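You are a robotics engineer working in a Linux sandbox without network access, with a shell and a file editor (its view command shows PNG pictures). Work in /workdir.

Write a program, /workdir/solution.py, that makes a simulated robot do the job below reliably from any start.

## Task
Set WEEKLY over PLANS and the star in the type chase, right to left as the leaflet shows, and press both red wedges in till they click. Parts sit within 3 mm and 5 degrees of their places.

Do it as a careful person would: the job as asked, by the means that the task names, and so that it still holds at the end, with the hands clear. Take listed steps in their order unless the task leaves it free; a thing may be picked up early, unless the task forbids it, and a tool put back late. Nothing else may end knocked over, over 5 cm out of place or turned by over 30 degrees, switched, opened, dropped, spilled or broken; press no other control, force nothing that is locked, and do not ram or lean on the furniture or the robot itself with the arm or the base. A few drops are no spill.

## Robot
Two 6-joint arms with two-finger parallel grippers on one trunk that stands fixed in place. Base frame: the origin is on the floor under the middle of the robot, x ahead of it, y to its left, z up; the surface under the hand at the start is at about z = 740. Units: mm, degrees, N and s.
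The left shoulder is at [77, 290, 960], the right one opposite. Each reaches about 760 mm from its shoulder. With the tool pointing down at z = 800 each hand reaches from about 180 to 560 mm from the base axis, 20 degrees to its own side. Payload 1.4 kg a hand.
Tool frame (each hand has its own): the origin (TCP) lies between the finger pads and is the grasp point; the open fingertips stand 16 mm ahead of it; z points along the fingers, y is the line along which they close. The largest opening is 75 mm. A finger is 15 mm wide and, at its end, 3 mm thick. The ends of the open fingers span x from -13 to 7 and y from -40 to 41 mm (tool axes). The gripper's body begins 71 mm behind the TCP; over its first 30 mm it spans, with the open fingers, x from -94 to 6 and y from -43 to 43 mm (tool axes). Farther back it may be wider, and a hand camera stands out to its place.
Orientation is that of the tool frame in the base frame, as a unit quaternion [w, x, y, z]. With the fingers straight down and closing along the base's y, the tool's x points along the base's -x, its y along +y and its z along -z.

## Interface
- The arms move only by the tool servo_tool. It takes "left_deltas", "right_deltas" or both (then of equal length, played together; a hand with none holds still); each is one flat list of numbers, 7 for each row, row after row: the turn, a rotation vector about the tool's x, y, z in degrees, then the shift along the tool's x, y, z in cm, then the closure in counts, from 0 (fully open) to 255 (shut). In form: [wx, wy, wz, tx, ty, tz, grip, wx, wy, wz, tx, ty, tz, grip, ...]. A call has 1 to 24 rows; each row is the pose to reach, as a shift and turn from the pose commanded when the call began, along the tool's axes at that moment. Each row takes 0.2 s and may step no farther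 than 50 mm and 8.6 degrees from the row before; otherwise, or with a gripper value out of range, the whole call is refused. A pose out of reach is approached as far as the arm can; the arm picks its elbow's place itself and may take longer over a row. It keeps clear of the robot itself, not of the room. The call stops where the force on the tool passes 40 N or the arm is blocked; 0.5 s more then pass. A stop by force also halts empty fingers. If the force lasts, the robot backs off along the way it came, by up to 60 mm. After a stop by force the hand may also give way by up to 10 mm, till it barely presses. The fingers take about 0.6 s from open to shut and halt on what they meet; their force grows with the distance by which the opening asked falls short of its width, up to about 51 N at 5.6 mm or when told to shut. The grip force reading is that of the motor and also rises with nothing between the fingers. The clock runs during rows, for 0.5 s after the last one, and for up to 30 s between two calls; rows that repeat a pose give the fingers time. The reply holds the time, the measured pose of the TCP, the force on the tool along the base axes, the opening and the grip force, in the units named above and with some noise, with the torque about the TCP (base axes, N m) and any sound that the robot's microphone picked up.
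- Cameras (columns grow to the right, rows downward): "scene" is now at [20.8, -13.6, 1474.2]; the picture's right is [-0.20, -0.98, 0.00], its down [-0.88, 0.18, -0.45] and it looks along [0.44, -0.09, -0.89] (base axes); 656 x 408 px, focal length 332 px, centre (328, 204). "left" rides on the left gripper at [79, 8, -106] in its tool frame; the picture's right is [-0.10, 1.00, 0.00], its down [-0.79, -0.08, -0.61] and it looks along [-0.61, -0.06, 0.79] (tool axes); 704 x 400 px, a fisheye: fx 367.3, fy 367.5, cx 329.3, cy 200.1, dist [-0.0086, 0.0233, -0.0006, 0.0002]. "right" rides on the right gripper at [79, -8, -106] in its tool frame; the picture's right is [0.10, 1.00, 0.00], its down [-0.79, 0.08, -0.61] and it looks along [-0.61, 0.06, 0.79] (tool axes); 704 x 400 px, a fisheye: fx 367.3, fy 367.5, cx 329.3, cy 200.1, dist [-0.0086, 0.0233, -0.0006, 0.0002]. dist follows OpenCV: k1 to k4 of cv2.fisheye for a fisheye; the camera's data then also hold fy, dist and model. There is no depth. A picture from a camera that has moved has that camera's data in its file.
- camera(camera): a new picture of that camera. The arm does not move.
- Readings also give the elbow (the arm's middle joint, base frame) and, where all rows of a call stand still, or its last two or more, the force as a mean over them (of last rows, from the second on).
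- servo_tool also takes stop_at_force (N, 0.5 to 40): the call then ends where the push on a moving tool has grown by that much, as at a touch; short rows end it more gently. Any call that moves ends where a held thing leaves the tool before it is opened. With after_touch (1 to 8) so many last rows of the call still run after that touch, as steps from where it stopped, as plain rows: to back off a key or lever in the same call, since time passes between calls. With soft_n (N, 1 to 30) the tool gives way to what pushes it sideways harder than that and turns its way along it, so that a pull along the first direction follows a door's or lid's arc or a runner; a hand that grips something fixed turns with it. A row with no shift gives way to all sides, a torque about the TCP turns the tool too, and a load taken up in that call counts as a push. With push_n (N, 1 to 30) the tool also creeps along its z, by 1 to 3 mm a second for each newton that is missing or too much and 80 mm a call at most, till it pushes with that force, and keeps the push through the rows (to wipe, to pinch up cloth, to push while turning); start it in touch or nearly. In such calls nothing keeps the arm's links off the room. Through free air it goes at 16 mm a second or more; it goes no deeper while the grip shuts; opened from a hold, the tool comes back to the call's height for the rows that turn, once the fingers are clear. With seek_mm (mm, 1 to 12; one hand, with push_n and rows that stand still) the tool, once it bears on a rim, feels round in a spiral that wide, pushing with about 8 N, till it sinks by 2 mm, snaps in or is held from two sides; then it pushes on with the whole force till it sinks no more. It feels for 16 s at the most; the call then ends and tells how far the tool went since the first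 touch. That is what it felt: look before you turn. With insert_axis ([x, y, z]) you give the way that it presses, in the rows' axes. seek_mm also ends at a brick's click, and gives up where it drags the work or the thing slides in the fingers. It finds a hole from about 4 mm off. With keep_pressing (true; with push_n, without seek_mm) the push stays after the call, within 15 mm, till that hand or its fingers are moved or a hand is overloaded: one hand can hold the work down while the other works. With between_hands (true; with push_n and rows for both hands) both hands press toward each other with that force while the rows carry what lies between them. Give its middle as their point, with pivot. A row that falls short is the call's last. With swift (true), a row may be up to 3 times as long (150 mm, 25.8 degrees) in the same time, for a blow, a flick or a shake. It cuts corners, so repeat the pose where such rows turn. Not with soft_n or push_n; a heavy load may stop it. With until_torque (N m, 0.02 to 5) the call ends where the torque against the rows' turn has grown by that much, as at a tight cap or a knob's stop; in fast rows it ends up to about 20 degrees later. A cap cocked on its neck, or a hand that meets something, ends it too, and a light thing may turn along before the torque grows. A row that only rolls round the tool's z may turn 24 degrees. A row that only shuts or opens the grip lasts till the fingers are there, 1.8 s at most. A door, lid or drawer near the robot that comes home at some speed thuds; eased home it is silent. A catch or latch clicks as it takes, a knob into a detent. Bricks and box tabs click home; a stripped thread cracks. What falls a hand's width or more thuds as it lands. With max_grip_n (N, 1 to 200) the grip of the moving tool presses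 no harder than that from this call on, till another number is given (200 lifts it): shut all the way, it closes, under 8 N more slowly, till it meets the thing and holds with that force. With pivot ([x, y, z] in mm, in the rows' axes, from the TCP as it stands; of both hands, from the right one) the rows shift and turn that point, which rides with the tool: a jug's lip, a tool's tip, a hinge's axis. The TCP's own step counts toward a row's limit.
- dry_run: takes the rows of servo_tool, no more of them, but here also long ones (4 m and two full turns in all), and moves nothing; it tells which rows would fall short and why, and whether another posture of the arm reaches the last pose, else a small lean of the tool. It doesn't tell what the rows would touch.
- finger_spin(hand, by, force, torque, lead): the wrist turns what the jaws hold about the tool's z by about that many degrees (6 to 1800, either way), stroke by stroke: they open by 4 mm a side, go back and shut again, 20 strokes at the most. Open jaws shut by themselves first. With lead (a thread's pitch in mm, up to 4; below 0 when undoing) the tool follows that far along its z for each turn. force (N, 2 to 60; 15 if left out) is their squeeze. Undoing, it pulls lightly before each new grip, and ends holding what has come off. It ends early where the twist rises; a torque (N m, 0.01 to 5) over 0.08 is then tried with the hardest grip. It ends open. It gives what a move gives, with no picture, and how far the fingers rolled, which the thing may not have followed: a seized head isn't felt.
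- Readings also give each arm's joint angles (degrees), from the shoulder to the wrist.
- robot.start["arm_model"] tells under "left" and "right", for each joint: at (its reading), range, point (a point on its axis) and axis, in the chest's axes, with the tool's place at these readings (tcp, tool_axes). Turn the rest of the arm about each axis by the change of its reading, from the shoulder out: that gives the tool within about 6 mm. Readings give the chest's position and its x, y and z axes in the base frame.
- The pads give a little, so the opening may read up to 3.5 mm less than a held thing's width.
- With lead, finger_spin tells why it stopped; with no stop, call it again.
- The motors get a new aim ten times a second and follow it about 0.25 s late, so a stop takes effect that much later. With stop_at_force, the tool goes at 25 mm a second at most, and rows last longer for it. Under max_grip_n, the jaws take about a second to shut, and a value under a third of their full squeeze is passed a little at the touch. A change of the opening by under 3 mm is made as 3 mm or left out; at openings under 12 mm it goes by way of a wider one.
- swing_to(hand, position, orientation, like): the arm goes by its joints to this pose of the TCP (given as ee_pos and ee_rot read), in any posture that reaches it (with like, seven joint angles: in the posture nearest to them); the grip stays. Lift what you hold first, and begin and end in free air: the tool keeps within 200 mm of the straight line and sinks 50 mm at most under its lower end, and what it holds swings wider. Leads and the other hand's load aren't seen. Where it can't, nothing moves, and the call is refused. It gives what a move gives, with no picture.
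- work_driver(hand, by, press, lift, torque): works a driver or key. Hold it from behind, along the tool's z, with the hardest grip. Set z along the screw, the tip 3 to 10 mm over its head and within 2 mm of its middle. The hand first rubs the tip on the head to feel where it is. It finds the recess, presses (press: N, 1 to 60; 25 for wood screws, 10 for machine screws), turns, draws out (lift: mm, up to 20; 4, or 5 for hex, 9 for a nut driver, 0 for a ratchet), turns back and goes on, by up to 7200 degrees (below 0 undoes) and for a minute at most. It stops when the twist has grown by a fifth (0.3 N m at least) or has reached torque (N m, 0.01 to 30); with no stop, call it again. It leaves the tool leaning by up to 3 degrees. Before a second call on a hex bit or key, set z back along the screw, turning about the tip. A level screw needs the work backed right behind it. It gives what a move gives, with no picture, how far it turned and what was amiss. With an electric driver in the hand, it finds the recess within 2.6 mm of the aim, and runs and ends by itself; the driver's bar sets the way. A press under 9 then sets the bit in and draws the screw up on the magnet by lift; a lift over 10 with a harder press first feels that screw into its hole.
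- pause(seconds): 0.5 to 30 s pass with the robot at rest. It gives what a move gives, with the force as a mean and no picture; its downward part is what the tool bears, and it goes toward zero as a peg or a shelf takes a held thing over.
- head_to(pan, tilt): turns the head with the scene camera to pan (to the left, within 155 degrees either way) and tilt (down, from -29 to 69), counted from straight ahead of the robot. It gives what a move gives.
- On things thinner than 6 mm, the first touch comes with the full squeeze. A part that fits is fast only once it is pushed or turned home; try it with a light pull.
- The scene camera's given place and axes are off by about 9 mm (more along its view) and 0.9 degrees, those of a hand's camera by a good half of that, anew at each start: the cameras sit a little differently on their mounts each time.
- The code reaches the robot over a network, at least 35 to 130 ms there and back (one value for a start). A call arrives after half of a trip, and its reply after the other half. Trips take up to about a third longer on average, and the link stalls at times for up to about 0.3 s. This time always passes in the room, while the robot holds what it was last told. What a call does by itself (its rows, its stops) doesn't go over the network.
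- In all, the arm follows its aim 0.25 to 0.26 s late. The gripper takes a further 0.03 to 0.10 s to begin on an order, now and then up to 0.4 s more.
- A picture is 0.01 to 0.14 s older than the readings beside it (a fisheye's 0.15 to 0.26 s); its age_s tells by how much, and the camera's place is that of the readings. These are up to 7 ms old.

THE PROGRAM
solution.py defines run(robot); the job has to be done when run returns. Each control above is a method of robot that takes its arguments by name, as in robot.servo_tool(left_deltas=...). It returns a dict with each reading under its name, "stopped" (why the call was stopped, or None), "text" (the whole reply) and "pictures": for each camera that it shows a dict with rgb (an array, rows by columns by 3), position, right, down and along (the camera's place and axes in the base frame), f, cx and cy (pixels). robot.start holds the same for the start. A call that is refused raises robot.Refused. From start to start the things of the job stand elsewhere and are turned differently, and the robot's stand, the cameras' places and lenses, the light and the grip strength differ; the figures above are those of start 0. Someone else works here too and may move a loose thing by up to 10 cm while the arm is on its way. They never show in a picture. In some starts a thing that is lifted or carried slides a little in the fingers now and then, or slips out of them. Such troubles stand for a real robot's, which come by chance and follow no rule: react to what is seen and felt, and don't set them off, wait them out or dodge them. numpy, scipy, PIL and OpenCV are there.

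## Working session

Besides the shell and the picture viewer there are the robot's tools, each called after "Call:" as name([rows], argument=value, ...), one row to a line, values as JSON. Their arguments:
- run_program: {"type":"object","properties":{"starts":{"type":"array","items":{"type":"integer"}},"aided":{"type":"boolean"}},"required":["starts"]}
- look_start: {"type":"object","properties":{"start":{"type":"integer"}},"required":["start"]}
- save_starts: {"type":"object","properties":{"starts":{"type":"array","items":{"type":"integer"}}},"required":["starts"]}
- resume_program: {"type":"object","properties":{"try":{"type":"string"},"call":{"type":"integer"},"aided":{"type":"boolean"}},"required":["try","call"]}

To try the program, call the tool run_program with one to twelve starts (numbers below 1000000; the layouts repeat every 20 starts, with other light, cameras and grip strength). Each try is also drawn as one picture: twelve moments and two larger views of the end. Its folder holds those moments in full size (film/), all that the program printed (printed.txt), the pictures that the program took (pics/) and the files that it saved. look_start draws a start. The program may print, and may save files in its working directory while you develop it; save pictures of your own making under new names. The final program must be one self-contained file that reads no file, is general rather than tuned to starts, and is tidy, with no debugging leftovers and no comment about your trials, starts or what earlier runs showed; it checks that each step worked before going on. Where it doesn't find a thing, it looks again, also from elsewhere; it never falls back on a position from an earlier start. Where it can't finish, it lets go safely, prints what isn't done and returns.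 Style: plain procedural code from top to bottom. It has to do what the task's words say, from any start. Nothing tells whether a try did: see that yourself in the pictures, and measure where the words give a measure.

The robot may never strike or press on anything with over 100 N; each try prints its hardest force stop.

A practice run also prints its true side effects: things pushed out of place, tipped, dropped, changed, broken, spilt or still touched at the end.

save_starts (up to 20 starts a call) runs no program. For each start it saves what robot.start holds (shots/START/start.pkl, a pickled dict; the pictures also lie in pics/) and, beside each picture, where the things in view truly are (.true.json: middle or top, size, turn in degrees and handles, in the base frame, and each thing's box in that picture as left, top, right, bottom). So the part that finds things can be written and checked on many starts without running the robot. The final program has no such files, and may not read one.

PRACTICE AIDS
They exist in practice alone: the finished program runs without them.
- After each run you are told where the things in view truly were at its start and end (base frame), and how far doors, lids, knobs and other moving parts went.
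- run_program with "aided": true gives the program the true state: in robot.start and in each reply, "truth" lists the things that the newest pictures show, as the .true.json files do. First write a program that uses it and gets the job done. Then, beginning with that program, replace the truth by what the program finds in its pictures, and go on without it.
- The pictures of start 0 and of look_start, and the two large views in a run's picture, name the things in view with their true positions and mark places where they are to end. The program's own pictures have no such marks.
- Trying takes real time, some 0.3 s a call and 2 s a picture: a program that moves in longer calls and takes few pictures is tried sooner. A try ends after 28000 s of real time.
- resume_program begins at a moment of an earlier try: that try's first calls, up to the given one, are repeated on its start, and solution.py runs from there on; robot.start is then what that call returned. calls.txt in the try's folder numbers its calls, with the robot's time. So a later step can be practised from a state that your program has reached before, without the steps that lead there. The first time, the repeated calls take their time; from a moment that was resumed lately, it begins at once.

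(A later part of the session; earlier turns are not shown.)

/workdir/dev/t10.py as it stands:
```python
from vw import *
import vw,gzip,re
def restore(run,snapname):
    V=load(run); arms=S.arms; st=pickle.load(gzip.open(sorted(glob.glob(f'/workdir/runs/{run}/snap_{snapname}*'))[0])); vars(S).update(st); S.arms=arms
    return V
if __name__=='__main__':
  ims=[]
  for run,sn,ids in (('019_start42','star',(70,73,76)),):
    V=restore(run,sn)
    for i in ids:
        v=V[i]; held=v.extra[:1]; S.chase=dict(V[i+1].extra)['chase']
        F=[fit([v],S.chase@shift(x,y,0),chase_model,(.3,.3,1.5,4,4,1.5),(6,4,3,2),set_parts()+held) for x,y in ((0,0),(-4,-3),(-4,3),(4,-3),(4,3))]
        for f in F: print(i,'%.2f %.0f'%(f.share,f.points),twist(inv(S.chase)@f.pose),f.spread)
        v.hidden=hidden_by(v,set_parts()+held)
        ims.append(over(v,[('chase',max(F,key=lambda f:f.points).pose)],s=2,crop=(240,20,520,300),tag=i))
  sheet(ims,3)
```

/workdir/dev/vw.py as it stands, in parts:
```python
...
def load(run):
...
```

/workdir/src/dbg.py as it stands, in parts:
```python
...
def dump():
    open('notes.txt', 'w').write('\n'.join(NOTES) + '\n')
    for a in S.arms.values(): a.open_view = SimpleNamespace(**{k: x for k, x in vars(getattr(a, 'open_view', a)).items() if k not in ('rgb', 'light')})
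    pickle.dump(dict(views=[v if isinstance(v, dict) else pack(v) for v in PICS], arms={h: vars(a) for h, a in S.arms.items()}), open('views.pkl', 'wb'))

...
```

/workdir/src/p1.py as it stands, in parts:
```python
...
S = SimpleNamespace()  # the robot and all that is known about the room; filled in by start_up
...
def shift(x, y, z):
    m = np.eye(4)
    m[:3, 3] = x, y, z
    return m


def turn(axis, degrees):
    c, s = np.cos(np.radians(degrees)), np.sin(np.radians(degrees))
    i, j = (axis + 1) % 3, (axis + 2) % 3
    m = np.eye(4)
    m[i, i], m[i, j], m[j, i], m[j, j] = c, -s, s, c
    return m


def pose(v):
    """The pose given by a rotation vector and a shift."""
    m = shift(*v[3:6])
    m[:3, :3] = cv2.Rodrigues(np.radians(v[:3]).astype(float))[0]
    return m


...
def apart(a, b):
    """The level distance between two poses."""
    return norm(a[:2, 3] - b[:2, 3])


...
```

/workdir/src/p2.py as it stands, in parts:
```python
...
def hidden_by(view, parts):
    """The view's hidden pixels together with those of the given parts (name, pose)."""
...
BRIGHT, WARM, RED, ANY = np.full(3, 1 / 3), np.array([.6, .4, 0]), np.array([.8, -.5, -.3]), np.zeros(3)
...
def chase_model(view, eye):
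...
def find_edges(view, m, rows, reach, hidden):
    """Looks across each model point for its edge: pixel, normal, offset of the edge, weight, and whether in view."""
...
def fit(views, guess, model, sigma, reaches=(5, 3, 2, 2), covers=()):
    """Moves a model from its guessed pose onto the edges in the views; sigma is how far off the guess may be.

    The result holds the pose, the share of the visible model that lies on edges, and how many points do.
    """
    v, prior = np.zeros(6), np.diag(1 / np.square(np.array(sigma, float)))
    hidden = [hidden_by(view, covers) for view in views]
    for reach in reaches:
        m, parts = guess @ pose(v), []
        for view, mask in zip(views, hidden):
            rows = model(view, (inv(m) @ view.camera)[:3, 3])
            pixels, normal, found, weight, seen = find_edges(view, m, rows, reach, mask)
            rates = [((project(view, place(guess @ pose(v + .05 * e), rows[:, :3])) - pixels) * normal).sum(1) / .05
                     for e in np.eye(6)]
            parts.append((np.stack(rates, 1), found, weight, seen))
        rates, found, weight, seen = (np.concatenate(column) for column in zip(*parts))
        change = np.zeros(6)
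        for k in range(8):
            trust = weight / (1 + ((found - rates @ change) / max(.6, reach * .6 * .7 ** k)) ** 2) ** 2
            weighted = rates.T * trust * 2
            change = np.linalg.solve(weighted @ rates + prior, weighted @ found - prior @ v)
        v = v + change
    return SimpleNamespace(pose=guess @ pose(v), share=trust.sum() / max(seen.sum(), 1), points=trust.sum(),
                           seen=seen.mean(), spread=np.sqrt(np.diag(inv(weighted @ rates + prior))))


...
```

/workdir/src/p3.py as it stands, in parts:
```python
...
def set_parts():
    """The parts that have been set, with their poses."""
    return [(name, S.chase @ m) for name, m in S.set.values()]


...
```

View /workdir/v/a.png

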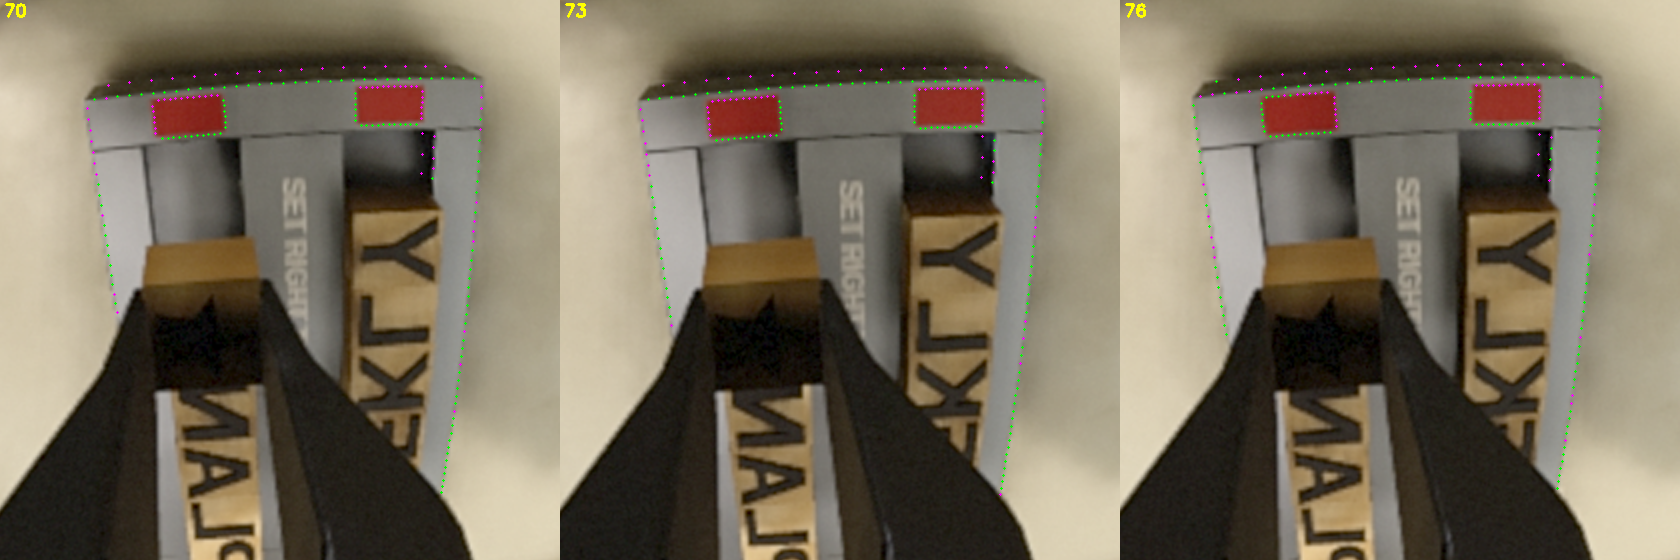

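```bash
cd /workdir/dev; export OMP_NUM_THREADS=1; cat > t11.py <<'E'
from t10 import *
rng=np.random.default_rng(0); out=[]
for run in sys.argv[1:]:
    L=open(f'/workdir/runs/{run}/notes.txt').read().split('\n')
    snaps=sorted((int(f.split('_')[-1].split('.')[0]),f) for f in glob.glob(f'/workdir/runs/{run}/snap_*'))
    V=load(run); arms=S.arms
    for l in L:
        if ' inhand ' not in l: continue
        c,p=int(l.split()[1][1:]),int(l.split()[2][1:])
        vars(S).update(pickle.load(gzip.open([f for k,f in snaps if k<=c][-1]))); S.arms=arms
        v=V[p]; held=v.extra[:1]; ex=dict(v.extra)
        ch=ex.get('chase',dict(getattr(V[p+1],'extra',[])).get('chase'))
        if ch is None: continue
        def run1(g):
            F=[fit([v],g@shift(x,y,0),chase_model,(.3,.3,1.5,4,4,1.5),(6,4,3,2),[(n,g@m) for n,m in S.set.values()]+held) for x,y in ((0,0),(-4,-3),(-4,3),(4,-3),(4,3))]
            return max(F,key=lambda f:f.points)
        f=run1(ch); row=[f.share,f.points,*f.spread[3:5]]
        rows=chase_model(v,(inv(f.pose)@v.camera)[:3,3]); px,n,fo,w,seen=find_edges(v,f.pose,rows,2,hidden_by(v,set_parts()+held))
        k=(rows[:,6:]==RED).all(1)&(w>.5); kx=k&(abs(rows[:,3])>.5); ky=k&(abs(rows[:,4])>.5)
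        row+=[fo[kx].mean() if kx.any() else np.nan,fo[ky].mean() if ky.any() else np.nan]
        for g in (ch@shift(rng.choice([-1,1])*rng.uniform(12,40),rng.normal()*2,0),ch@shift(*rng.uniform(-60,60,2),0)@turn(2,rng.normal()*4)):
            h=run1(g); row+=[h.share,h.points,*h.spread[3:5],apart(h.pose,f.pose)]
        out.append(row)
    A=np.array(out[-12:]); print(run,np.nanmean(A[:,4:6],0),A[:,0].min(),flush=True)
pickle.dump(np.array(out),open(f'/tmp/ch_{sys.argv[1]}.pkl','wb'))
E
(python3 t11.py 019_start41 019_start42 019_start43 019_start44 019_start45 019_start49 &  python3 t11.py 019_start51 019_start52 019_start53 019_start54 019_start55 019_start56; wait) 2>&1 | tail -20
python3 - <<'E'
import pickle,numpy as np,glob
np.set_printoptions(precision=2,suppress=True,linewidth=170)
A=np.vstack([pickle.load(open(f,'rb')) for f in glob.glob('/tmp/ch_*.pkl')])
print(len(A)); print(A[A[:,0].argsort()[:14],:4].T); print(A[A[:,1].argsort()[:8],:4].T); print(A[:,2:4].max(0))
for o in (6,11):
    B=A[:,o:o+5]; B=B[B[:,4]>4]; print(B[(-B[:,0]).argsort()[:16]].T)
E
```

```text
019_start41 [ 0.27 -0.05] 0.46453922981750057
019_start51 [-0.05 -0.25] 0.5070349603686904
019_start52 [ 0.02 -0.23] 0.622660107502913
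019_start42 [0.64 0.46] 0.35872355286696617
019_start53 [0.32 0.14] 0.49429263576445254
019_start43 [ 0.31 -0.04] 0.5891416446009822
019_start54 [-0.08 -0.29] 0.5736512413942667
019_start44 [ 0.19 -0.04] 0.2941922282155713
019_start55 [-0.   -0.36] 0.5284919205744348
019_start45 [-0.06 -0.34] 0.5853383371151638
019_start56 [ 0.14 -0.14] 0.5785950817983598
019_start49 [ 0.08 -0.13] 0.590032685122184
185
[[ 0.29  0.32  0.34  0.36  0.36  0.36  0.36  0.36  0.36  0.38  0.38  0.38  0.4   0.4 ]
 [30.89 34.09 36.92 70.74 43.56 71.39 46.01 72.33 71.05 75.07 45.27 74.65 79.01 79.68]
 [ 0.14  0.12  0.12  0.1   0.09  0.1   0.08  0.1   0.1   0.1   0.08  0.1   0.1   0.11]
 [ 0.15  0.13  0.12  0.13  0.12  0.13  0.11  0.12  0.14  0.13  0.12  0.14  0.12  0.13]]
[[ 0.29  0.32  0.34  0.36  0.38  0.36  0.46  0.47]
 [30.89 34.09 36.92 43.56 45.27 46.01 51.44 56.55]
 [ 0.14  0.12  0.12  0.09  0.08  0.08  0.12  0.11]
 [ 0.15  0.13  0.12  0.12  0.12  0.11  0.12  0.09]]
[0.61 0.2 ]
[[  0.7    0.66   0.64   0.63   0.63   0.6    0.6    0.59   0.57   0.57   0.56   0.56   0.55   0.54   0.54   0.52]
 [ 76.76 115.57  71.18  64.01  75.74 116.02  61.31  66.33 125.33 122.02  91.13  79.13  64.69  60.2   60.67 116.69]
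 [  0.41   0.98   0.51   4.     0.16   0.24   0.46   0.54   0.71   0.43   0.78   0.61   0.35   0.8    0.27   0.37]
 [  0.07   0.08   0.08   0.08   0.09   0.1    0.1    0.09   0.08   0.07   0.12   0.06   0.1    0.09   0.11   0.06]
 [ 13.55  33.68   9.65  30.27  30.77  14.01  21.16  23.47  31.39  15.43  32.93  21.25  27.42  24.49  33.8   11.8 ]]
[[ 0.71  0.49  0.44  0.44  0.4   0.37  0.35  0.33  0.28  0.28  0.26  0.25  0.25  0.25  0.24  0.23]
 [60.18 75.15 84.06 86.29 16.74 80.7  28.39 61.86 82.38 51.42 48.41 51.31 59.2  51.86 32.51 76.38]
 [ 0.46  0.16  0.44  0.46  3.99  0.64  1.05  0.47  0.77  0.29  0.2   0.67  0.55  0.4   0.28  0.25]
 [ 0.08  0.09  0.11  0.1   0.37  0.09  0.58  0.11  0.14  0.21  0.23  0.1   0.09  0.07  0.17  0.08]
 [18.57 59.82 58.63 32.88 46.7  28.48 42.51 14.75 27.42 19.52 57.34 15.68 32.8  14.59 13.65 38.75]]
```

```bash
cd /workdir; export OMP_NUM_THREADS=1; python3 - <<'E'
import re
s=open('src/p2.py').read()
s=s.replace("""    The result holds the pose, the share of the visible model that lies on edges, and how many points do.
""","""    The result holds the pose, the share of the visible model that lies on edges, how many points do, and the
    support: the share that is near edges among the points that tell of x, or of y if that is less.
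""")
s=s.replace("""    return SimpleNamespace(pose=guess @ pose(v), share=trust.sum() / max(seen.sum(), 1), points=trust.sum(),
                           seen=seen.mean(), spread=np.sqrt(np.diag(inv(weighted @ rates + prior))))
""","""    telling = rates[:, 3:5] ** 2 / (rates[:, 3:5] ** 2 + 1e-9).sum(1, keepdims=True)
    support = (weight * (abs(found - rates @ change) < 1.2)) @ telling / (seen @ telling + 4)
    return SimpleNamespace(pose=guess @ pose(v), share=trust.sum() / max(seen.sum(), 1), points=trust.sum(),
                           support=support.min())
""")
open('src/p2.py','w').write(s)
E
grep -n "\.seen\b\|\.spread" src/p*.py; cd dev; sed -i 's/\*f.spread\[3:5\]/f.support,0/; s/\*h.spread\[3:5\]/h.support,0/; s/return max(F,key=lambda f:f.points)/return max(F,key=lambda f:f.support)/' t11.py
(python3 t11.py 019_start41 019_start42 019_start43 019_start44 019_start45 019_start49 &  python3 t11.py 019_start51 019_start52 019_start53 019_start54 019_start55 019_start56; wait) 2>&1 | tail -0
python3 - <<'E'
import pickle,numpy as np,glob
np.set_printoptions(precision=2,suppress=True,linewidth=170)
A=np.vstack([pickle.load(open(f,'rb')) for f in glob.glob('/tmp/ch_*.pkl')])
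print(len(A)); print(A[A[:,2].argsort()[:20],:3].T); print(np.percentile(A[:,2],[10,25,50,75]))
for o in (6,11):
    B=A[:,o:o+5]; B=B[B[:,4]>4]; print(B[(-B[:,2]).argsort()[:16]].T[[0,1,2,4]])
E
python3 vw.py 019_start44 58,61,57 1.3 "(130,0,550,330)"
```

```text
src/p6.py:166:        note('chase', found.share, found.points, twist(inv(S.chase) @ found.pose), found.spread[3:])
185
[[  0.61   0.67   0.61   0.67   0.57   0.78   0.75   0.73   0.66   0.65   0.59   0.73   0.61   0.73   0.47   0.46   0.59   0.62   0.67   0.59]
 [186.93 184.47 182.41 176.02 171.52 122.16 124.35 244.   121.34 148.01 122.54 125.78 220.86 185.68  93.72  98.02 128.   186.8  165.07 119.57]
 [  0.06   0.06   0.06   0.06   0.06   0.06   0.07   0.07   0.07   0.07   0.07   0.07   0.07   0.07   0.07   0.07   0.07   0.07   0.07   0.07]]
[0.07 0.1  0.14 0.19]
[[  0.43   0.63   0.41   0.08   0.43   0.18   0.48   0.22   0.33   0.66   0.3    0.5    0.36   0.54   0.56   0.52]
 [ 41.08  64.01  51.7    8.91  41.35  29.43  98.52  30.32  35.79 115.57  65.86  77.03  61.96  60.2   91.13 100.82]
 [  4.     4.     4.     4.     4.     4.     4.     1.04   0.99   0.98   0.87   0.85   0.81   0.8    0.78   0.76]
 [ 18.01  30.27  25.83  24.34  16.27  24.47  20.19  27.73  33.94  33.68  28.25  33.29  17.08  24.49  32.93  24.35]]
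[[ 0.12  0.02  0.04  0.05  0.09  0.05  0.06  0.12  0.15  0.4   0.03  0.05  0.16  0.12  0.08  0.12]
 [21.6   4.26  7.97  7.81 17.46  8.94 13.81 18.16 33.84 16.74  8.71 10.13 32.81 32.23 13.51 18.37]
 [ 4.    4.    4.    4.    4.    4.    3.99  3.99  3.99  3.99  3.97  3.95  3.93  2.89  2.28  2.09]
 [57.96 70.13 49.42 53.31 66.67 65.13 67.72 57.85 66.66 46.7  49.82 70.64 19.81 52.35 26.93 51.98]]
```

View /workdir/v/a.png

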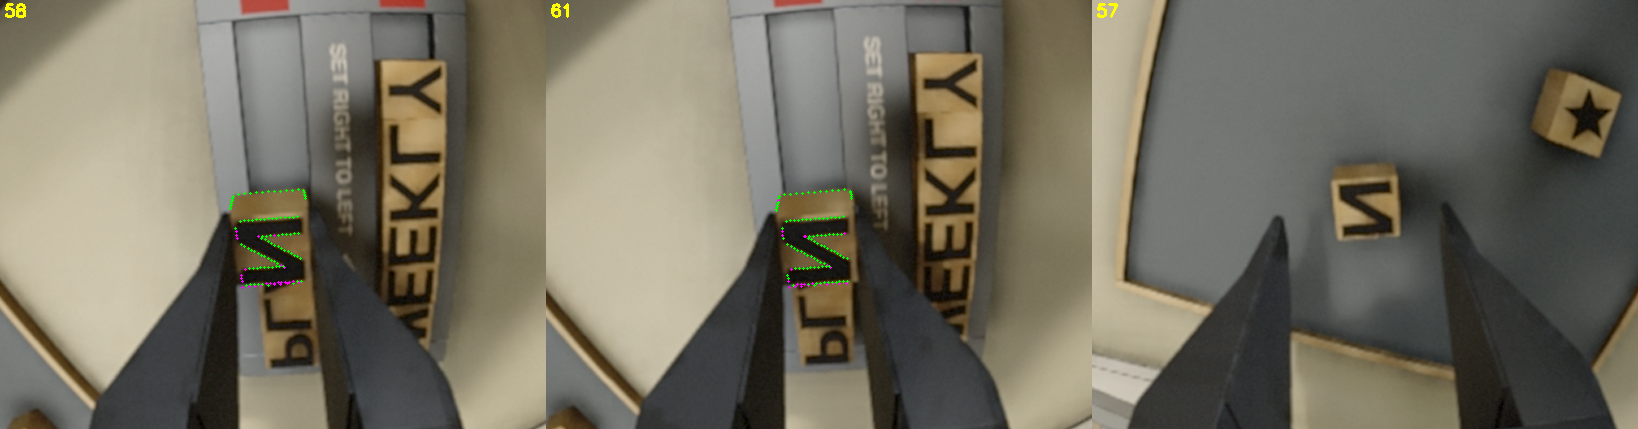

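```bash
cd /workdir/dev; export OMP_NUM_THREADS=1; rm /tmp/ch_*.pkl; grep -n support t11.py | cut -c1-120
(python3 t11.py 019_start41 019_start42 019_start43 019_start44 019_start45 019_start49 > /tmp/o1 2>&1 &  python3 t11.py 019_start51 019_start52 019_start53 019_start54 019_start55 019_start56 > /tmp/o2 2>&1; wait); tail -n 3 /tmp/o1 /tmp/o2
cat > /tmp/c.py <<'E'
import pickle,numpy as np,glob
np.set_printoptions(precision=2,suppress=True,linewidth=170)
A=np.vstack([pickle.load(open(f,'rb')) for f in glob.glob('/tmp/ch_*.pkl')])
print(len(A)); print(A[A[:,2].argsort()[:20],:3].T); print(np.percentile(A[:,2],[10,25,50,75]))
for o in (6,11):
    B=A[:,o:o+5]; B=B[B[:,4]>4]; print(B[(-B[:,2]).argsort()[:16]].T[[0,1,2,4]])
E
python3 /tmp/c.py
```

```text
16:            return max(F,key=lambda f:f.support)
17:        f=run1(ch); row=[f.share,f.points,f.support,0]
22:            h=run1(g); row+=[h.share,h.points,h.support,0,apart(h.pose,f.pose)]
==> /tmp/o1 <==
019_start44 [ 0.17 -0.03] 0.27601935948847
019_start45 [-0.06 -0.34] 0.5853383371151638
019_start49 [ 0.09 -0.13] 0.5878699722083272

==> /tmp/o2 <==
019_start54 [-0.07 -0.29] 0.5736512413942667
019_start55 [-0.   -0.36] 0.5231046447281502
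019_start56 [ 0.14 -0.14] 0.5748299300126604
185
[[  0.36   0.31   0.28   0.38   0.34   0.36   0.56   0.52   0.51   0.66   0.47   0.56   0.69   0.66   0.49   0.46   0.67   0.38   0.38   0.37]
 [ 45.39  33.13  29.81  45.27  36.92  43.56  78.3   78.48  75.99 108.01  93.72  75.27 119.41 109.7   78.53  97.86  95.41  76.18  76.22  74.56]
 [  0.36   0.36   0.36   0.37   0.38   0.39   0.44   0.47   0.47   0.51   0.52   0.52   0.54   0.54   0.54   0.55   0.57   0.58   0.58   0.59]]
[0.58 0.67 0.79 0.85]
[[  0.47   0.35   0.33   0.36   0.54   0.58   0.6    0.49   0.47   0.37   0.32   0.22   0.38   0.43   0.36   0.36]
 [ 58.06  50.76  35.79  44.29  60.67  65.96 116.02 101.23  90.43  34.95  34.53  30.32  56.79  55.23  35.75  75.46]
 [  0.44   0.42   0.41   0.41   0.39   0.35   0.33   0.32   0.31   0.3    0.3    0.28   0.28   0.27   0.27   0.27]
 [ 30.15  36.24  33.94  32.77  33.8   23.37  14.    31.27  14.63  39.98  38.76  27.57  13.6   14.19  38.26  14.5 ]]
[[ 0.49  0.44  0.28  0.15  0.25  0.25  0.13  0.25  0.15  0.11  0.16  0.12  0.17  0.12  0.12  0.25]
 [74.57 84.06 51.42 17.41 50.27 51.86 28.51 22.08 26.27 14.13 30.05 15.6  60.3  30.57 25.26 59.2 ]
 [ 0.44  0.33  0.29  0.29  0.29  0.28  0.26  0.24  0.23  0.23  0.23  0.22  0.21  0.2   0.2   0.2 ]
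 [59.81 58.6  19.55 14.95 25.3  14.6  12.33 41.84 12.32 42.34 11.89 55.17 50.61 37.83 47.81 32.81]]
```

```bash
cd /workdir; for s in 44 54; do grep "RESULT wedge" runs/019_start$s/notes.txt | cut -c1-200; done; echo; grep -h "RESULT wedge" runs/019_start*/notes.txt | awk '{print $6}' | sort -n | tr '\n' ' '; echo; grep -h -B3 -A3 "bad grip" runs/019_start{42,53,56}/notes.txt | cut -c1-220; grep -h "crowded\|not there" runs/019_start*/notes.txt; grep -h "RESULT" runs/019_start*/notes.txt | awk '{print $6,$5}' | sort -n | head -20 | tr '\n' ';'
```

```text
 939.9 #488 p99 RESULT wedge 0.00 [-0. -0.  0.  2. -0. -0.] 0.33 [-0.4  0.   0.3  2.   0.9  4. ] T[[-180.    -0.7    0.     0.5] tilt 0]
 939.9 #488 p99 RESULT wedge 0.52 [ 0.5  0.9 -0.7  0.4  0.   0.2] 0.82 [-10.1   2.5  -1.5   0.3  -1.7  -0.2] T[[-180.    -0.2    0.3    0.5] tilt 0]
 944.1 #490 p100 RESULT wedge 0.77 [ 0.1 -0.   0.  -2.  -0.3 -0.1] 0.92 [-0.4 -0.4  1.1 -1.6 -2.6  8.6] T[[-180.    -0.7    0.     0.5] tilt 0]
 944.1 #490 p100 RESULT wedge 0.00 [-0.  0.  0.  2.  0.  0.] 0.00 [-0.  0.  0.  2.  0.  0.] T[[-180.    -0.2    0.3    0.5] tilt 0]
1027.1 #543 p91 RESULT wedge 0.00 [-0. -0.  0.  2.  0.  0.] 0.00 [-0. -0. -0.  2.  0.  0.] T[[ 1.  -0.4 -0.4  0.5] tilt 0]
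1027.1 #543 p91 RESULT wedge 0.70 [-0.   0.2  0.  -0.5  0.  -0. ] 0.73 [ 0.2  1.4 -0.2 -0.7 -0.  -0.4] T[[ 0.  -0.6 -1.1  0.5] tilt 0]
1030.9 #545 p92 RESULT wedge 0.59 [0.5 0.9 0.6 0.2 0.3 0.2] 0.82 [ 4.9 -0.4  0.4 -0.  -2.   8.4] T[[ 1.  -0.4 -0.4  0.5] tilt 0]

0.00 0.00 0.00 0.00 0.52 0.52 0.52 0.59 0.60 0.61 0.61 0.62 0.66 0.67 0.69 0.70 0.74 0.77 0.85 0.85 0.85 0.89 0.89 0.89 0.94 0.95 
 642.6 #322 p60 grip 23.20 [-0.2  0.2  0.  -0.1 -0.2  0.9]
 652.6 #326 p61 inhand 0.22 [-0.   0.2  0.  -0.4 -0.1 -0.1] 0.35 [ 0.  -5.7 -0.  -2.6  0.   3.6] T[[-0.6 -0.2 -2.4 -0.7] tilt 1]
 652.6 #326 p61 chase 0.47 56.93 [ 0.2  0.6 -0.2 -2.4 -2.5  0.4] [0.1 0.1 0.2]
 652.6 #326 p61 bad grip [   0.  -168.1    0.    -1.6   -0.    14. ]
 659.6 #329 p61 put [ 0.  -0.5 -0.1 -2.   0.8 -3. ]
 664.6 #333 p62 ===== N left 1.56 [ -0.2  -0.3 -78.8 271.3  -6.1 752.7] lean 5.70 None
 667.2 #335 p63 sight 0.61 [ 0.1 -0.6 -0.6  0.  -0.7  0.5] T[[-0.7  0.2 -2.6 -1.2] tilt 0]
--
 374.5 #180 p45 grip 23.20 [-0.1  0.2 -0.1 -0.2 -0.3  0.5]
 387.0 #185 p46 inhand 0.39 [ 0.  -1.3  0.1  0.4 -0.3  0.3] 0.51 [-0.2 -5.2  0.1 -2.2  0.4  3.9] T[[ 1.5 -0.2 -1.7 -2.5] tilt 1]
 387.0 #185 p46 chase 0.59 191.49 [-0.  -0.   0.2  1.8  0.4 -0.3] [0.1 0.1 0.1]
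 387.0 #185 p46 bad grip [  -0.2 -174.6   -0.3   -5.3   -0.5   13.6]
 399.7 #189 p46 put [ 0.2  0.  -0.1 -0.4 -0.7 -4.2]
 404.7 #193 p47 ===== L right 0.86 [  -0.2    0.2   45.   328.8 -408.2  757.9] lean 0.28 None
 411.9 #196 p48 sight 0.78 [ 0.4 -0.6  0.4 -1.2 -0.2  2.2] T[[ 0.6  6.4 -2.  -2.1] tilt 0]
--
 513.0 #254 p53 grip 23.10 [-0.4 -0.3  0.1 -0.5  0.   1.1]
 518.1 #257 p54 inhand 0.56 [-0.   0.2  0.1 -0.5 -0.5  0.1] 0.68 [ 0.  -3.2  0.1 -3.  -0.5  3.8] T[[ 0.1  0.3 -1.1 -0.9] tilt 0]
 518.1 #257 p54 chase 0.77 99.72 [-0.1  0.4  0.2 -1.4  0.1  0.6] [0.2 0.1 0.3]
 518.1 #257 p54 bad grip [  -0.2 -177.1    0.    -4.6    0.5   12.9]
 524.2 #260 p54 put [ 0.1 -0.1 -0.2 -1.5  0.9 -2.1]
 529.3 #264 p55 ===== L right 0.99 [  0.    0.2  27.9 417.  -84.3 753.2] lean 0.18 None
 531.3 #266 p56 sight 0.67 [-0.1  0.2  0.4  0.2  0.8 -0.2] T[[-0.3  0.9  1.2 -1. ] tilt 0]
 457.2 #230 p48 crowded 0.00
 459.7 #232 p49 crowded 0.00
 188.9 #86 p29 not there
 233.4 #106 p31 not there
 737.2 #389 p70 not there
0.00 wedge;0.00 wedge;0.00 wedge;0.00 wedge;0.32 W;0.33 W;0.38 A;0.39 S;0.40 P;0.41 S;0.42 L;0.42 L;0.43 P;0.43 Y;0.44 N;0.44 P;0.44 P;0.45 N;0.45 P;0.45 P;
```

```bash
cd /workdir; python3 - <<'E'
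import re,glob
import numpy as np
np.set_printoptions(precision=2,suppress=True,linewidth=170)
R=[]
for f in sorted(glob.glob('runs/01[459]_start*/notes.txt')):
    L=open(f).read().split('\n'); name=None
    for k,l in enumerate(L):
        if ' ===== ' in l: name=l.split()[4]
        if ' inhand ' in l:
            v=[float(x) for x in re.findall(r'-?\d+\.\d*',l.split('inhand')[1])]
            a,b=np.array(v[:7]),np.array(v[7:14]); R.append((a[0],name))
            if np.abs(b[1:]).max()>2.2 : print(f[5:17],l.split()[2],name,a,b,v[14:])
print(len(R)); print(sorted(R)[:30])
E
```

```text
014_start0/n p42 K [ 0.3  0.1 -1.8  0.   0.3 -0.5  0.4] [ 0.37  0.1  -3.   -0.1  -0.8  -0.6   2.1 ] [-1.2, -3.7, -0.7, -0.6]
014_start0/n p51 P [ 0.58  0.2  -1.   -0.1  -0.1  -0.2  -0.2 ] [ 0.6  0.1 -3.6 -0.1 -0.3 -0.2 -0.1] [-0.2, -3.2, -1.6, -2.4]
014_start0/n p54 L [ 0.48  0.    0.    0.1  -0.1  -0.6   0.1 ] [ 0.51  0.1  -2.2   0.   -1.8  -0.6   3.2 ] [-0.8, -3.2, 0.1, -1.4]
014_start0/n p75 wedge [ 0.28 -0.    0.5   0.    0.1  -0.1   0.4 ] [  0.44  -0.   -11.1    0.    -0.9   -0.     2.8 ] [-179.4, -1.9, -0.1, -0.2]
014_start0/n p79 wedge [ 0.31  0.    0.5  -0.   -0.4  -0.1   0.1 ] [ 0.41  0.   -9.1  -0.    6.5  -0.    4.6 ] [179.9, -1.8, -0.3, -0.6]
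014_start0/n p80 wedge [ 0.17 -0.   -0.3  -0.    0.1  -0.   -0.  ] [ 0.32  0.    8.5  -0.   -7.5  -0.1  -3.6 ] [179.8, -8.1, -0.5, -4.7]
014_start0/n p85 wedge [ 0.11 -0.    0.1   0.   -0.3   0.2   0.  ] [ 0.51  0.   -0.2   0.1   1.    0.7  -2.5 ] [179.5, -2.2, 1.1, -3.2]
014_start10/ p44 L [ 0.43  0.   -0.2   0.    0.5  -0.4   0.8 ] [ 0.53  0.   -1.9   0.   -0.7  -0.5   2.5 ] [-0.6, 3.1, -0.1, -0.4]
014_start10/ p47 Y [ 0.34 -0.   -1.6   0.   -1.1  -0.1   0.2 ] [ 0.5  0.  -1.7 -0.1 -0.9 -0.8  4.6] [-0.6, -2.6, -3.9, -0.5]
014_start18/ p44 E [ 0.57 -0.    1.4   0.1   1.6   0.6  -1.4 ] [ 0.61 -0.    2.6   0.1   1.8   0.6  -1.2 ] [0.1, 2.3, -1.0, -2.5]
014_start18/ p50 E [ 0.32  0.1  -0.3   0.   -0.8   0.3   0.2 ] [ 0.57  0.   -5.   -0.    3.5  -0.    9.7 ] [118.7, 0.0, -0.3, 0.2]
014_start7/n p41 E [ 0.16 -0.1   0.   -0.    0.   -0.   -0.1 ] [ 0.7 -0.9 -0.   0.   0.  -2.3 -0.5] [0.3, 0.1, -4.4, -2.0]
014_start7/n p44 E [ 0.39 -0.2   2.   -0.1  -1.    0.   -0.1 ] [ 0.41 -0.2   2.4  -0.1  -1.1  -0.   -0.1 ] [0.5, -5.9, -1.3, -2.3]
014_start7/n p50 E [ 0.34 -0.2   1.3  -0.1  -0.5   0.1   0.1 ] [ 0.4 -0.1  5.5 -0.1  0.7  0.3  1.6] [-0.4, -5.3, -0.8, -2.2]
014_start7/n p53 K [ 0.57  0.1  -1.6  -0.   -0.7   0.    0.5 ] [ 0.61  0.1  -2.3  -0.   -1.2  -0.1   1.3 ] [0.1, 0.3, -1.8, -1.7]
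014_start7/n p59 L [ 0.51 -0.1  -0.   -0.   -0.1   0.1   0.1 ] [ 0.54  0.    4.3   0.1   0.2   0.1  -0.5 ] [0.4, -4.8, 0.1, -2.2]
014_start7/n p62 Y [ 0.37 -1.   -0.    0.    0.1   1.3  -0.2 ] [ 0.46 -0.6   0.1   0.1   0.    3.1   2.2 ] [-0.3, -4.4, 1.9, 0.5]
014_start7/n p71 L [ 0.37 -0.   -0.4   0.   -0.4  -0.    0.3 ] [ 0.45 -0.   -6.2   0.   -3.2  -0.    3.2 ] [0.4, -1.7, -2.5, -1.5]
014_start7/n p80 A [ 0.07 -0.    0.   -0.   -0.1  -0.1  -0.  ] [ 0.45 -0.1   1.4  -0.   -2.3  -0.   -0.3 ] [0.6, -7.8, -1.4, -2.0]
014_start7/n p89 S [ 0.09 -0.    0.4   0.    0.6   0.2  -0.5 ] [ 0.58  0.    0.3   0.   -1.8   0.1  -3.8 ] [126.0, -1.2, -3.0, -2.1]
014_start7/n p113 wedge [ 0.36 -0.   -0.8   0.    1.3   0.3  -0.2 ] [ 0.59 -0.    1.2   0.    3.7  -0.    2.1 ] [-179.7, -1.4, -1.6, -0.4]
015_start10/ p36 E [ 0.72 -0.1  -2.5  -0.1   0.1   0.7  -1.6 ] [ 0.72 -0.1  -2.5  -0.1   0.1   0.7  -1.6 ] [-0.2, 3.1, 0.5, -3.6]
015_start10/ p39 E [ 0.3  0.   0.   0.1 -0.3 -0.4  0.2] [ 0.54  0.   -5.6   0.    0.7  -0.6   2.6 ] [-0.7, 4.2, -0.7, -1.2]
015_start18/ p43 E [ 0.48 -0.1   0.2   0.    2.2   0.4  -0.9 ] [ 0.64 -0.1   2.3   0.    2.6   0.4  -0.7 ] [0.3, 4.1, -0.4, -1.6]
015_start26/ p38 E [ 0.54  0.3   2.7   0.1  -1.   -0.5   0.1 ] [ 0.54  0.3   2.7   0.1  -1.   -0.5   0.1 ] [0.0, -2.8, -3.1, -2.8]
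015_start26/ p79 wedge [ 0.51 -0.   -0.    0.   -3.    0.8   0.  ] [ 0.51 -0.   -0.    0.   -3.    0.8   0.  ] [0.5, -0.6, -1.5, -0.2]
015_start28/ p67 S [ 0.14 -0.1  -0.1  -0.1   0.1  -0.2   0.4 ] [ 0.47  0.1   1.5  -0.   -3.6  -0.6  -1.1 ] [-0.5, -0.0, 1.5, -1.6]
015_start28/ p80 wedge [ 0.43  0.   -0.    0.   -0.8   0.   -0.  ] [ 0.65 -0.   -0.1   0.   -3.    0.5  -1.5 ] [179.1, 2.6, 1.9, -1.6]
019_start41/ p31 E [ 0.48 -0.1   0.1  -0.    0.4   0.2  -0.5 ] [ 0.6 -0.2  4.9 -0.1  1.1  0.2  0. ] [0.1, 0.7, 0.4, -1.7]
019_start42/ p34 E [ 0.34 -0.1  -0.3  -0.   -0.6   0.7  -0.1 ] [ 0.65 -0.1   0.3   0.   -2.4   0.7  -0.9 ] [-1.3, -2.3, -2.9, -2.0]
019_start42/ p55 L [ 0.18 -0.    0.5  -0.   -0.1   0.1   0.1 ] [ 0.32  0.1   3.1  -0.1  -1.8   0.    4.2 ] [-1.9, 1.0, -3.9, -2.8]
019_start42/ p61 N [ 0.22 -0.    0.2   0.   -0.4  -0.1  -0.1 ] [ 0.35  0.   -5.7  -0.   -2.6   0.    3.6 ] [-0.6, -0.2, -2.4, -0.7]
019_start43/ p39 E [ 0.33 -0.1   0.6  -0.    0.   -0.2  -1.  ] [ 0.43 -0.1   5.6  -0.1  -0.   -0.2  -1.5 ] [0.6, -1.4, -0.2, -3.3]
019_start44/ p32 E [ 0.52 -0.   -2.3   0.   -0.3   0.3  -0.3 ] [ 0.52 -0.   -2.3   0.   -0.3   0.3  -0.3 ] [-0.0, 4.4, 0.8, -2.6]
019_start49/ p58 N [ 0.28 -0.   -3.1   0.   -0.3  -0.2   0.1 ] [ 0.28 -0.   -3.1   0.   -0.3  -0.2   0.1 ] [179.8, -1.5, 0.9, -1.7]
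019_start51/ p57 L [ 0.09  0.   -0.   -0.    0.   -0.3   0.1 ] [ 0.46 -0.    1.1  -0.    2.8  -0.4   0.2 ] [-0.1, 0.6, -4.4, -2.3]
019_start51/ p65 N [ 0.25 -0.   -4.1   0.    0.4  -0.3   1.  ] [ 0.25 -0.   -4.1   0.    0.4  -0.3   1.  ] [-0.7, 1.1, -2.5, -0.7]
019_start51/ p68 S [ 0.19  0.    0.1  -0.   -0.4  -0.3   0.2 ] [ 0.5 -0.   0.5 -0.1  3.  -0.5  0.5] [-1.0, 2.5, -3.6, -0.7]
019_start53/ p46 L [ 0.39  0.   -1.3   0.1   0.4  -0.3   0.3 ] [ 0.51 -0.2  -5.2   0.1  -2.2   0.4   3.9 ] [1.5, -0.2, -1.7, -2.5]
019_start54/ p34 E [ 0.24  0.    0.7  -0.1   0.7  -0.2  -0.4 ] [ 0.37  0.    4.9  -0.1   1.5  -0.2   0.3 ] [-0.7, 0.7, 0.5, -1.8]
019_start54/ p47 L [ 0.14  0.   -0.1   0.   -1.   -0.2  -0.8 ] [ 0.45  0.1  -4.8  -0.    0.5  -0.3   5.5 ] [-1.6, 5.4, 1.9, -0.8]
019_start54/ p60 L [ 0.5  0.1 -0.8  0.   0.6 -0.3  1. ] [ 0.6  0.2 -5.9 -0.  -0.6 -0.4  2.1] [-0.2, -0.8, 1.4, -0.1]
019_start54/ p80 * [ 0.1  0.1  0.   0.   0.3 -0.2 -0.1] [ 0.71  0.1  -1.3  -0.1   3.3  -0.3  -0.1 ] [-0.8, 3.9, 1.9, -1.2]
019_start55/ p49 E [ 0.51 -0.1   4.   -0.1  -0.6  -0.1  -0.  ] [ 0.51 -0.1   4.   -0.1  -0.6  -0.1  -0.  ] [-0.3, -0.9, 0.3, -1.0]
019_start56/ p54 L [ 0.56 -0.    0.2   0.1  -0.5  -0.5   0.1 ] [ 0.68  0.   -3.2   0.1  -3.   -0.5   3.8 ] [0.1, 0.3, -1.1, -0.9]
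330
[(np.float64(0.07), 'A'), (np.float64(0.07), 'K'), (np.float64(0.09), 'L'), (np.float64(0.09), 'S'), (np.float64(0.1), '*'), (np.float64(0.11), 'wedge'), (np.float64(0.14), 'L'), (np.float64(0.14), 'S'), (np.float64(0.16), 'E'), (np.float64(0.17), 'Y'), (np.float64(0.17), 'wedge'), (np.float64(0.18), 'L'), (np.float64(0.19), 'S'), (np.float64(0.19), 'Y'), (np.float64(0.2), '*'), (np.float64(0.21), '*'), (np.float64(0.21), 'wedge'), (np.float64(0.22), '*'), (np.float64(0.22), 'N'), (np.float64(0.23), '*'), (np.float64(0.23), '*'), (np.float64(0.23), '*'), (np.float64(0.23), '*'), (np.float64(0.23), 'A'), (np.float64(0.23), 'E'), (np.float64(0.23), 'Y'), (np.float64(0.24), '*'), (np.float64(0.24), '*'), (np.float64(0.24), 'E'), (np.float64(0.25), 'N')]
```

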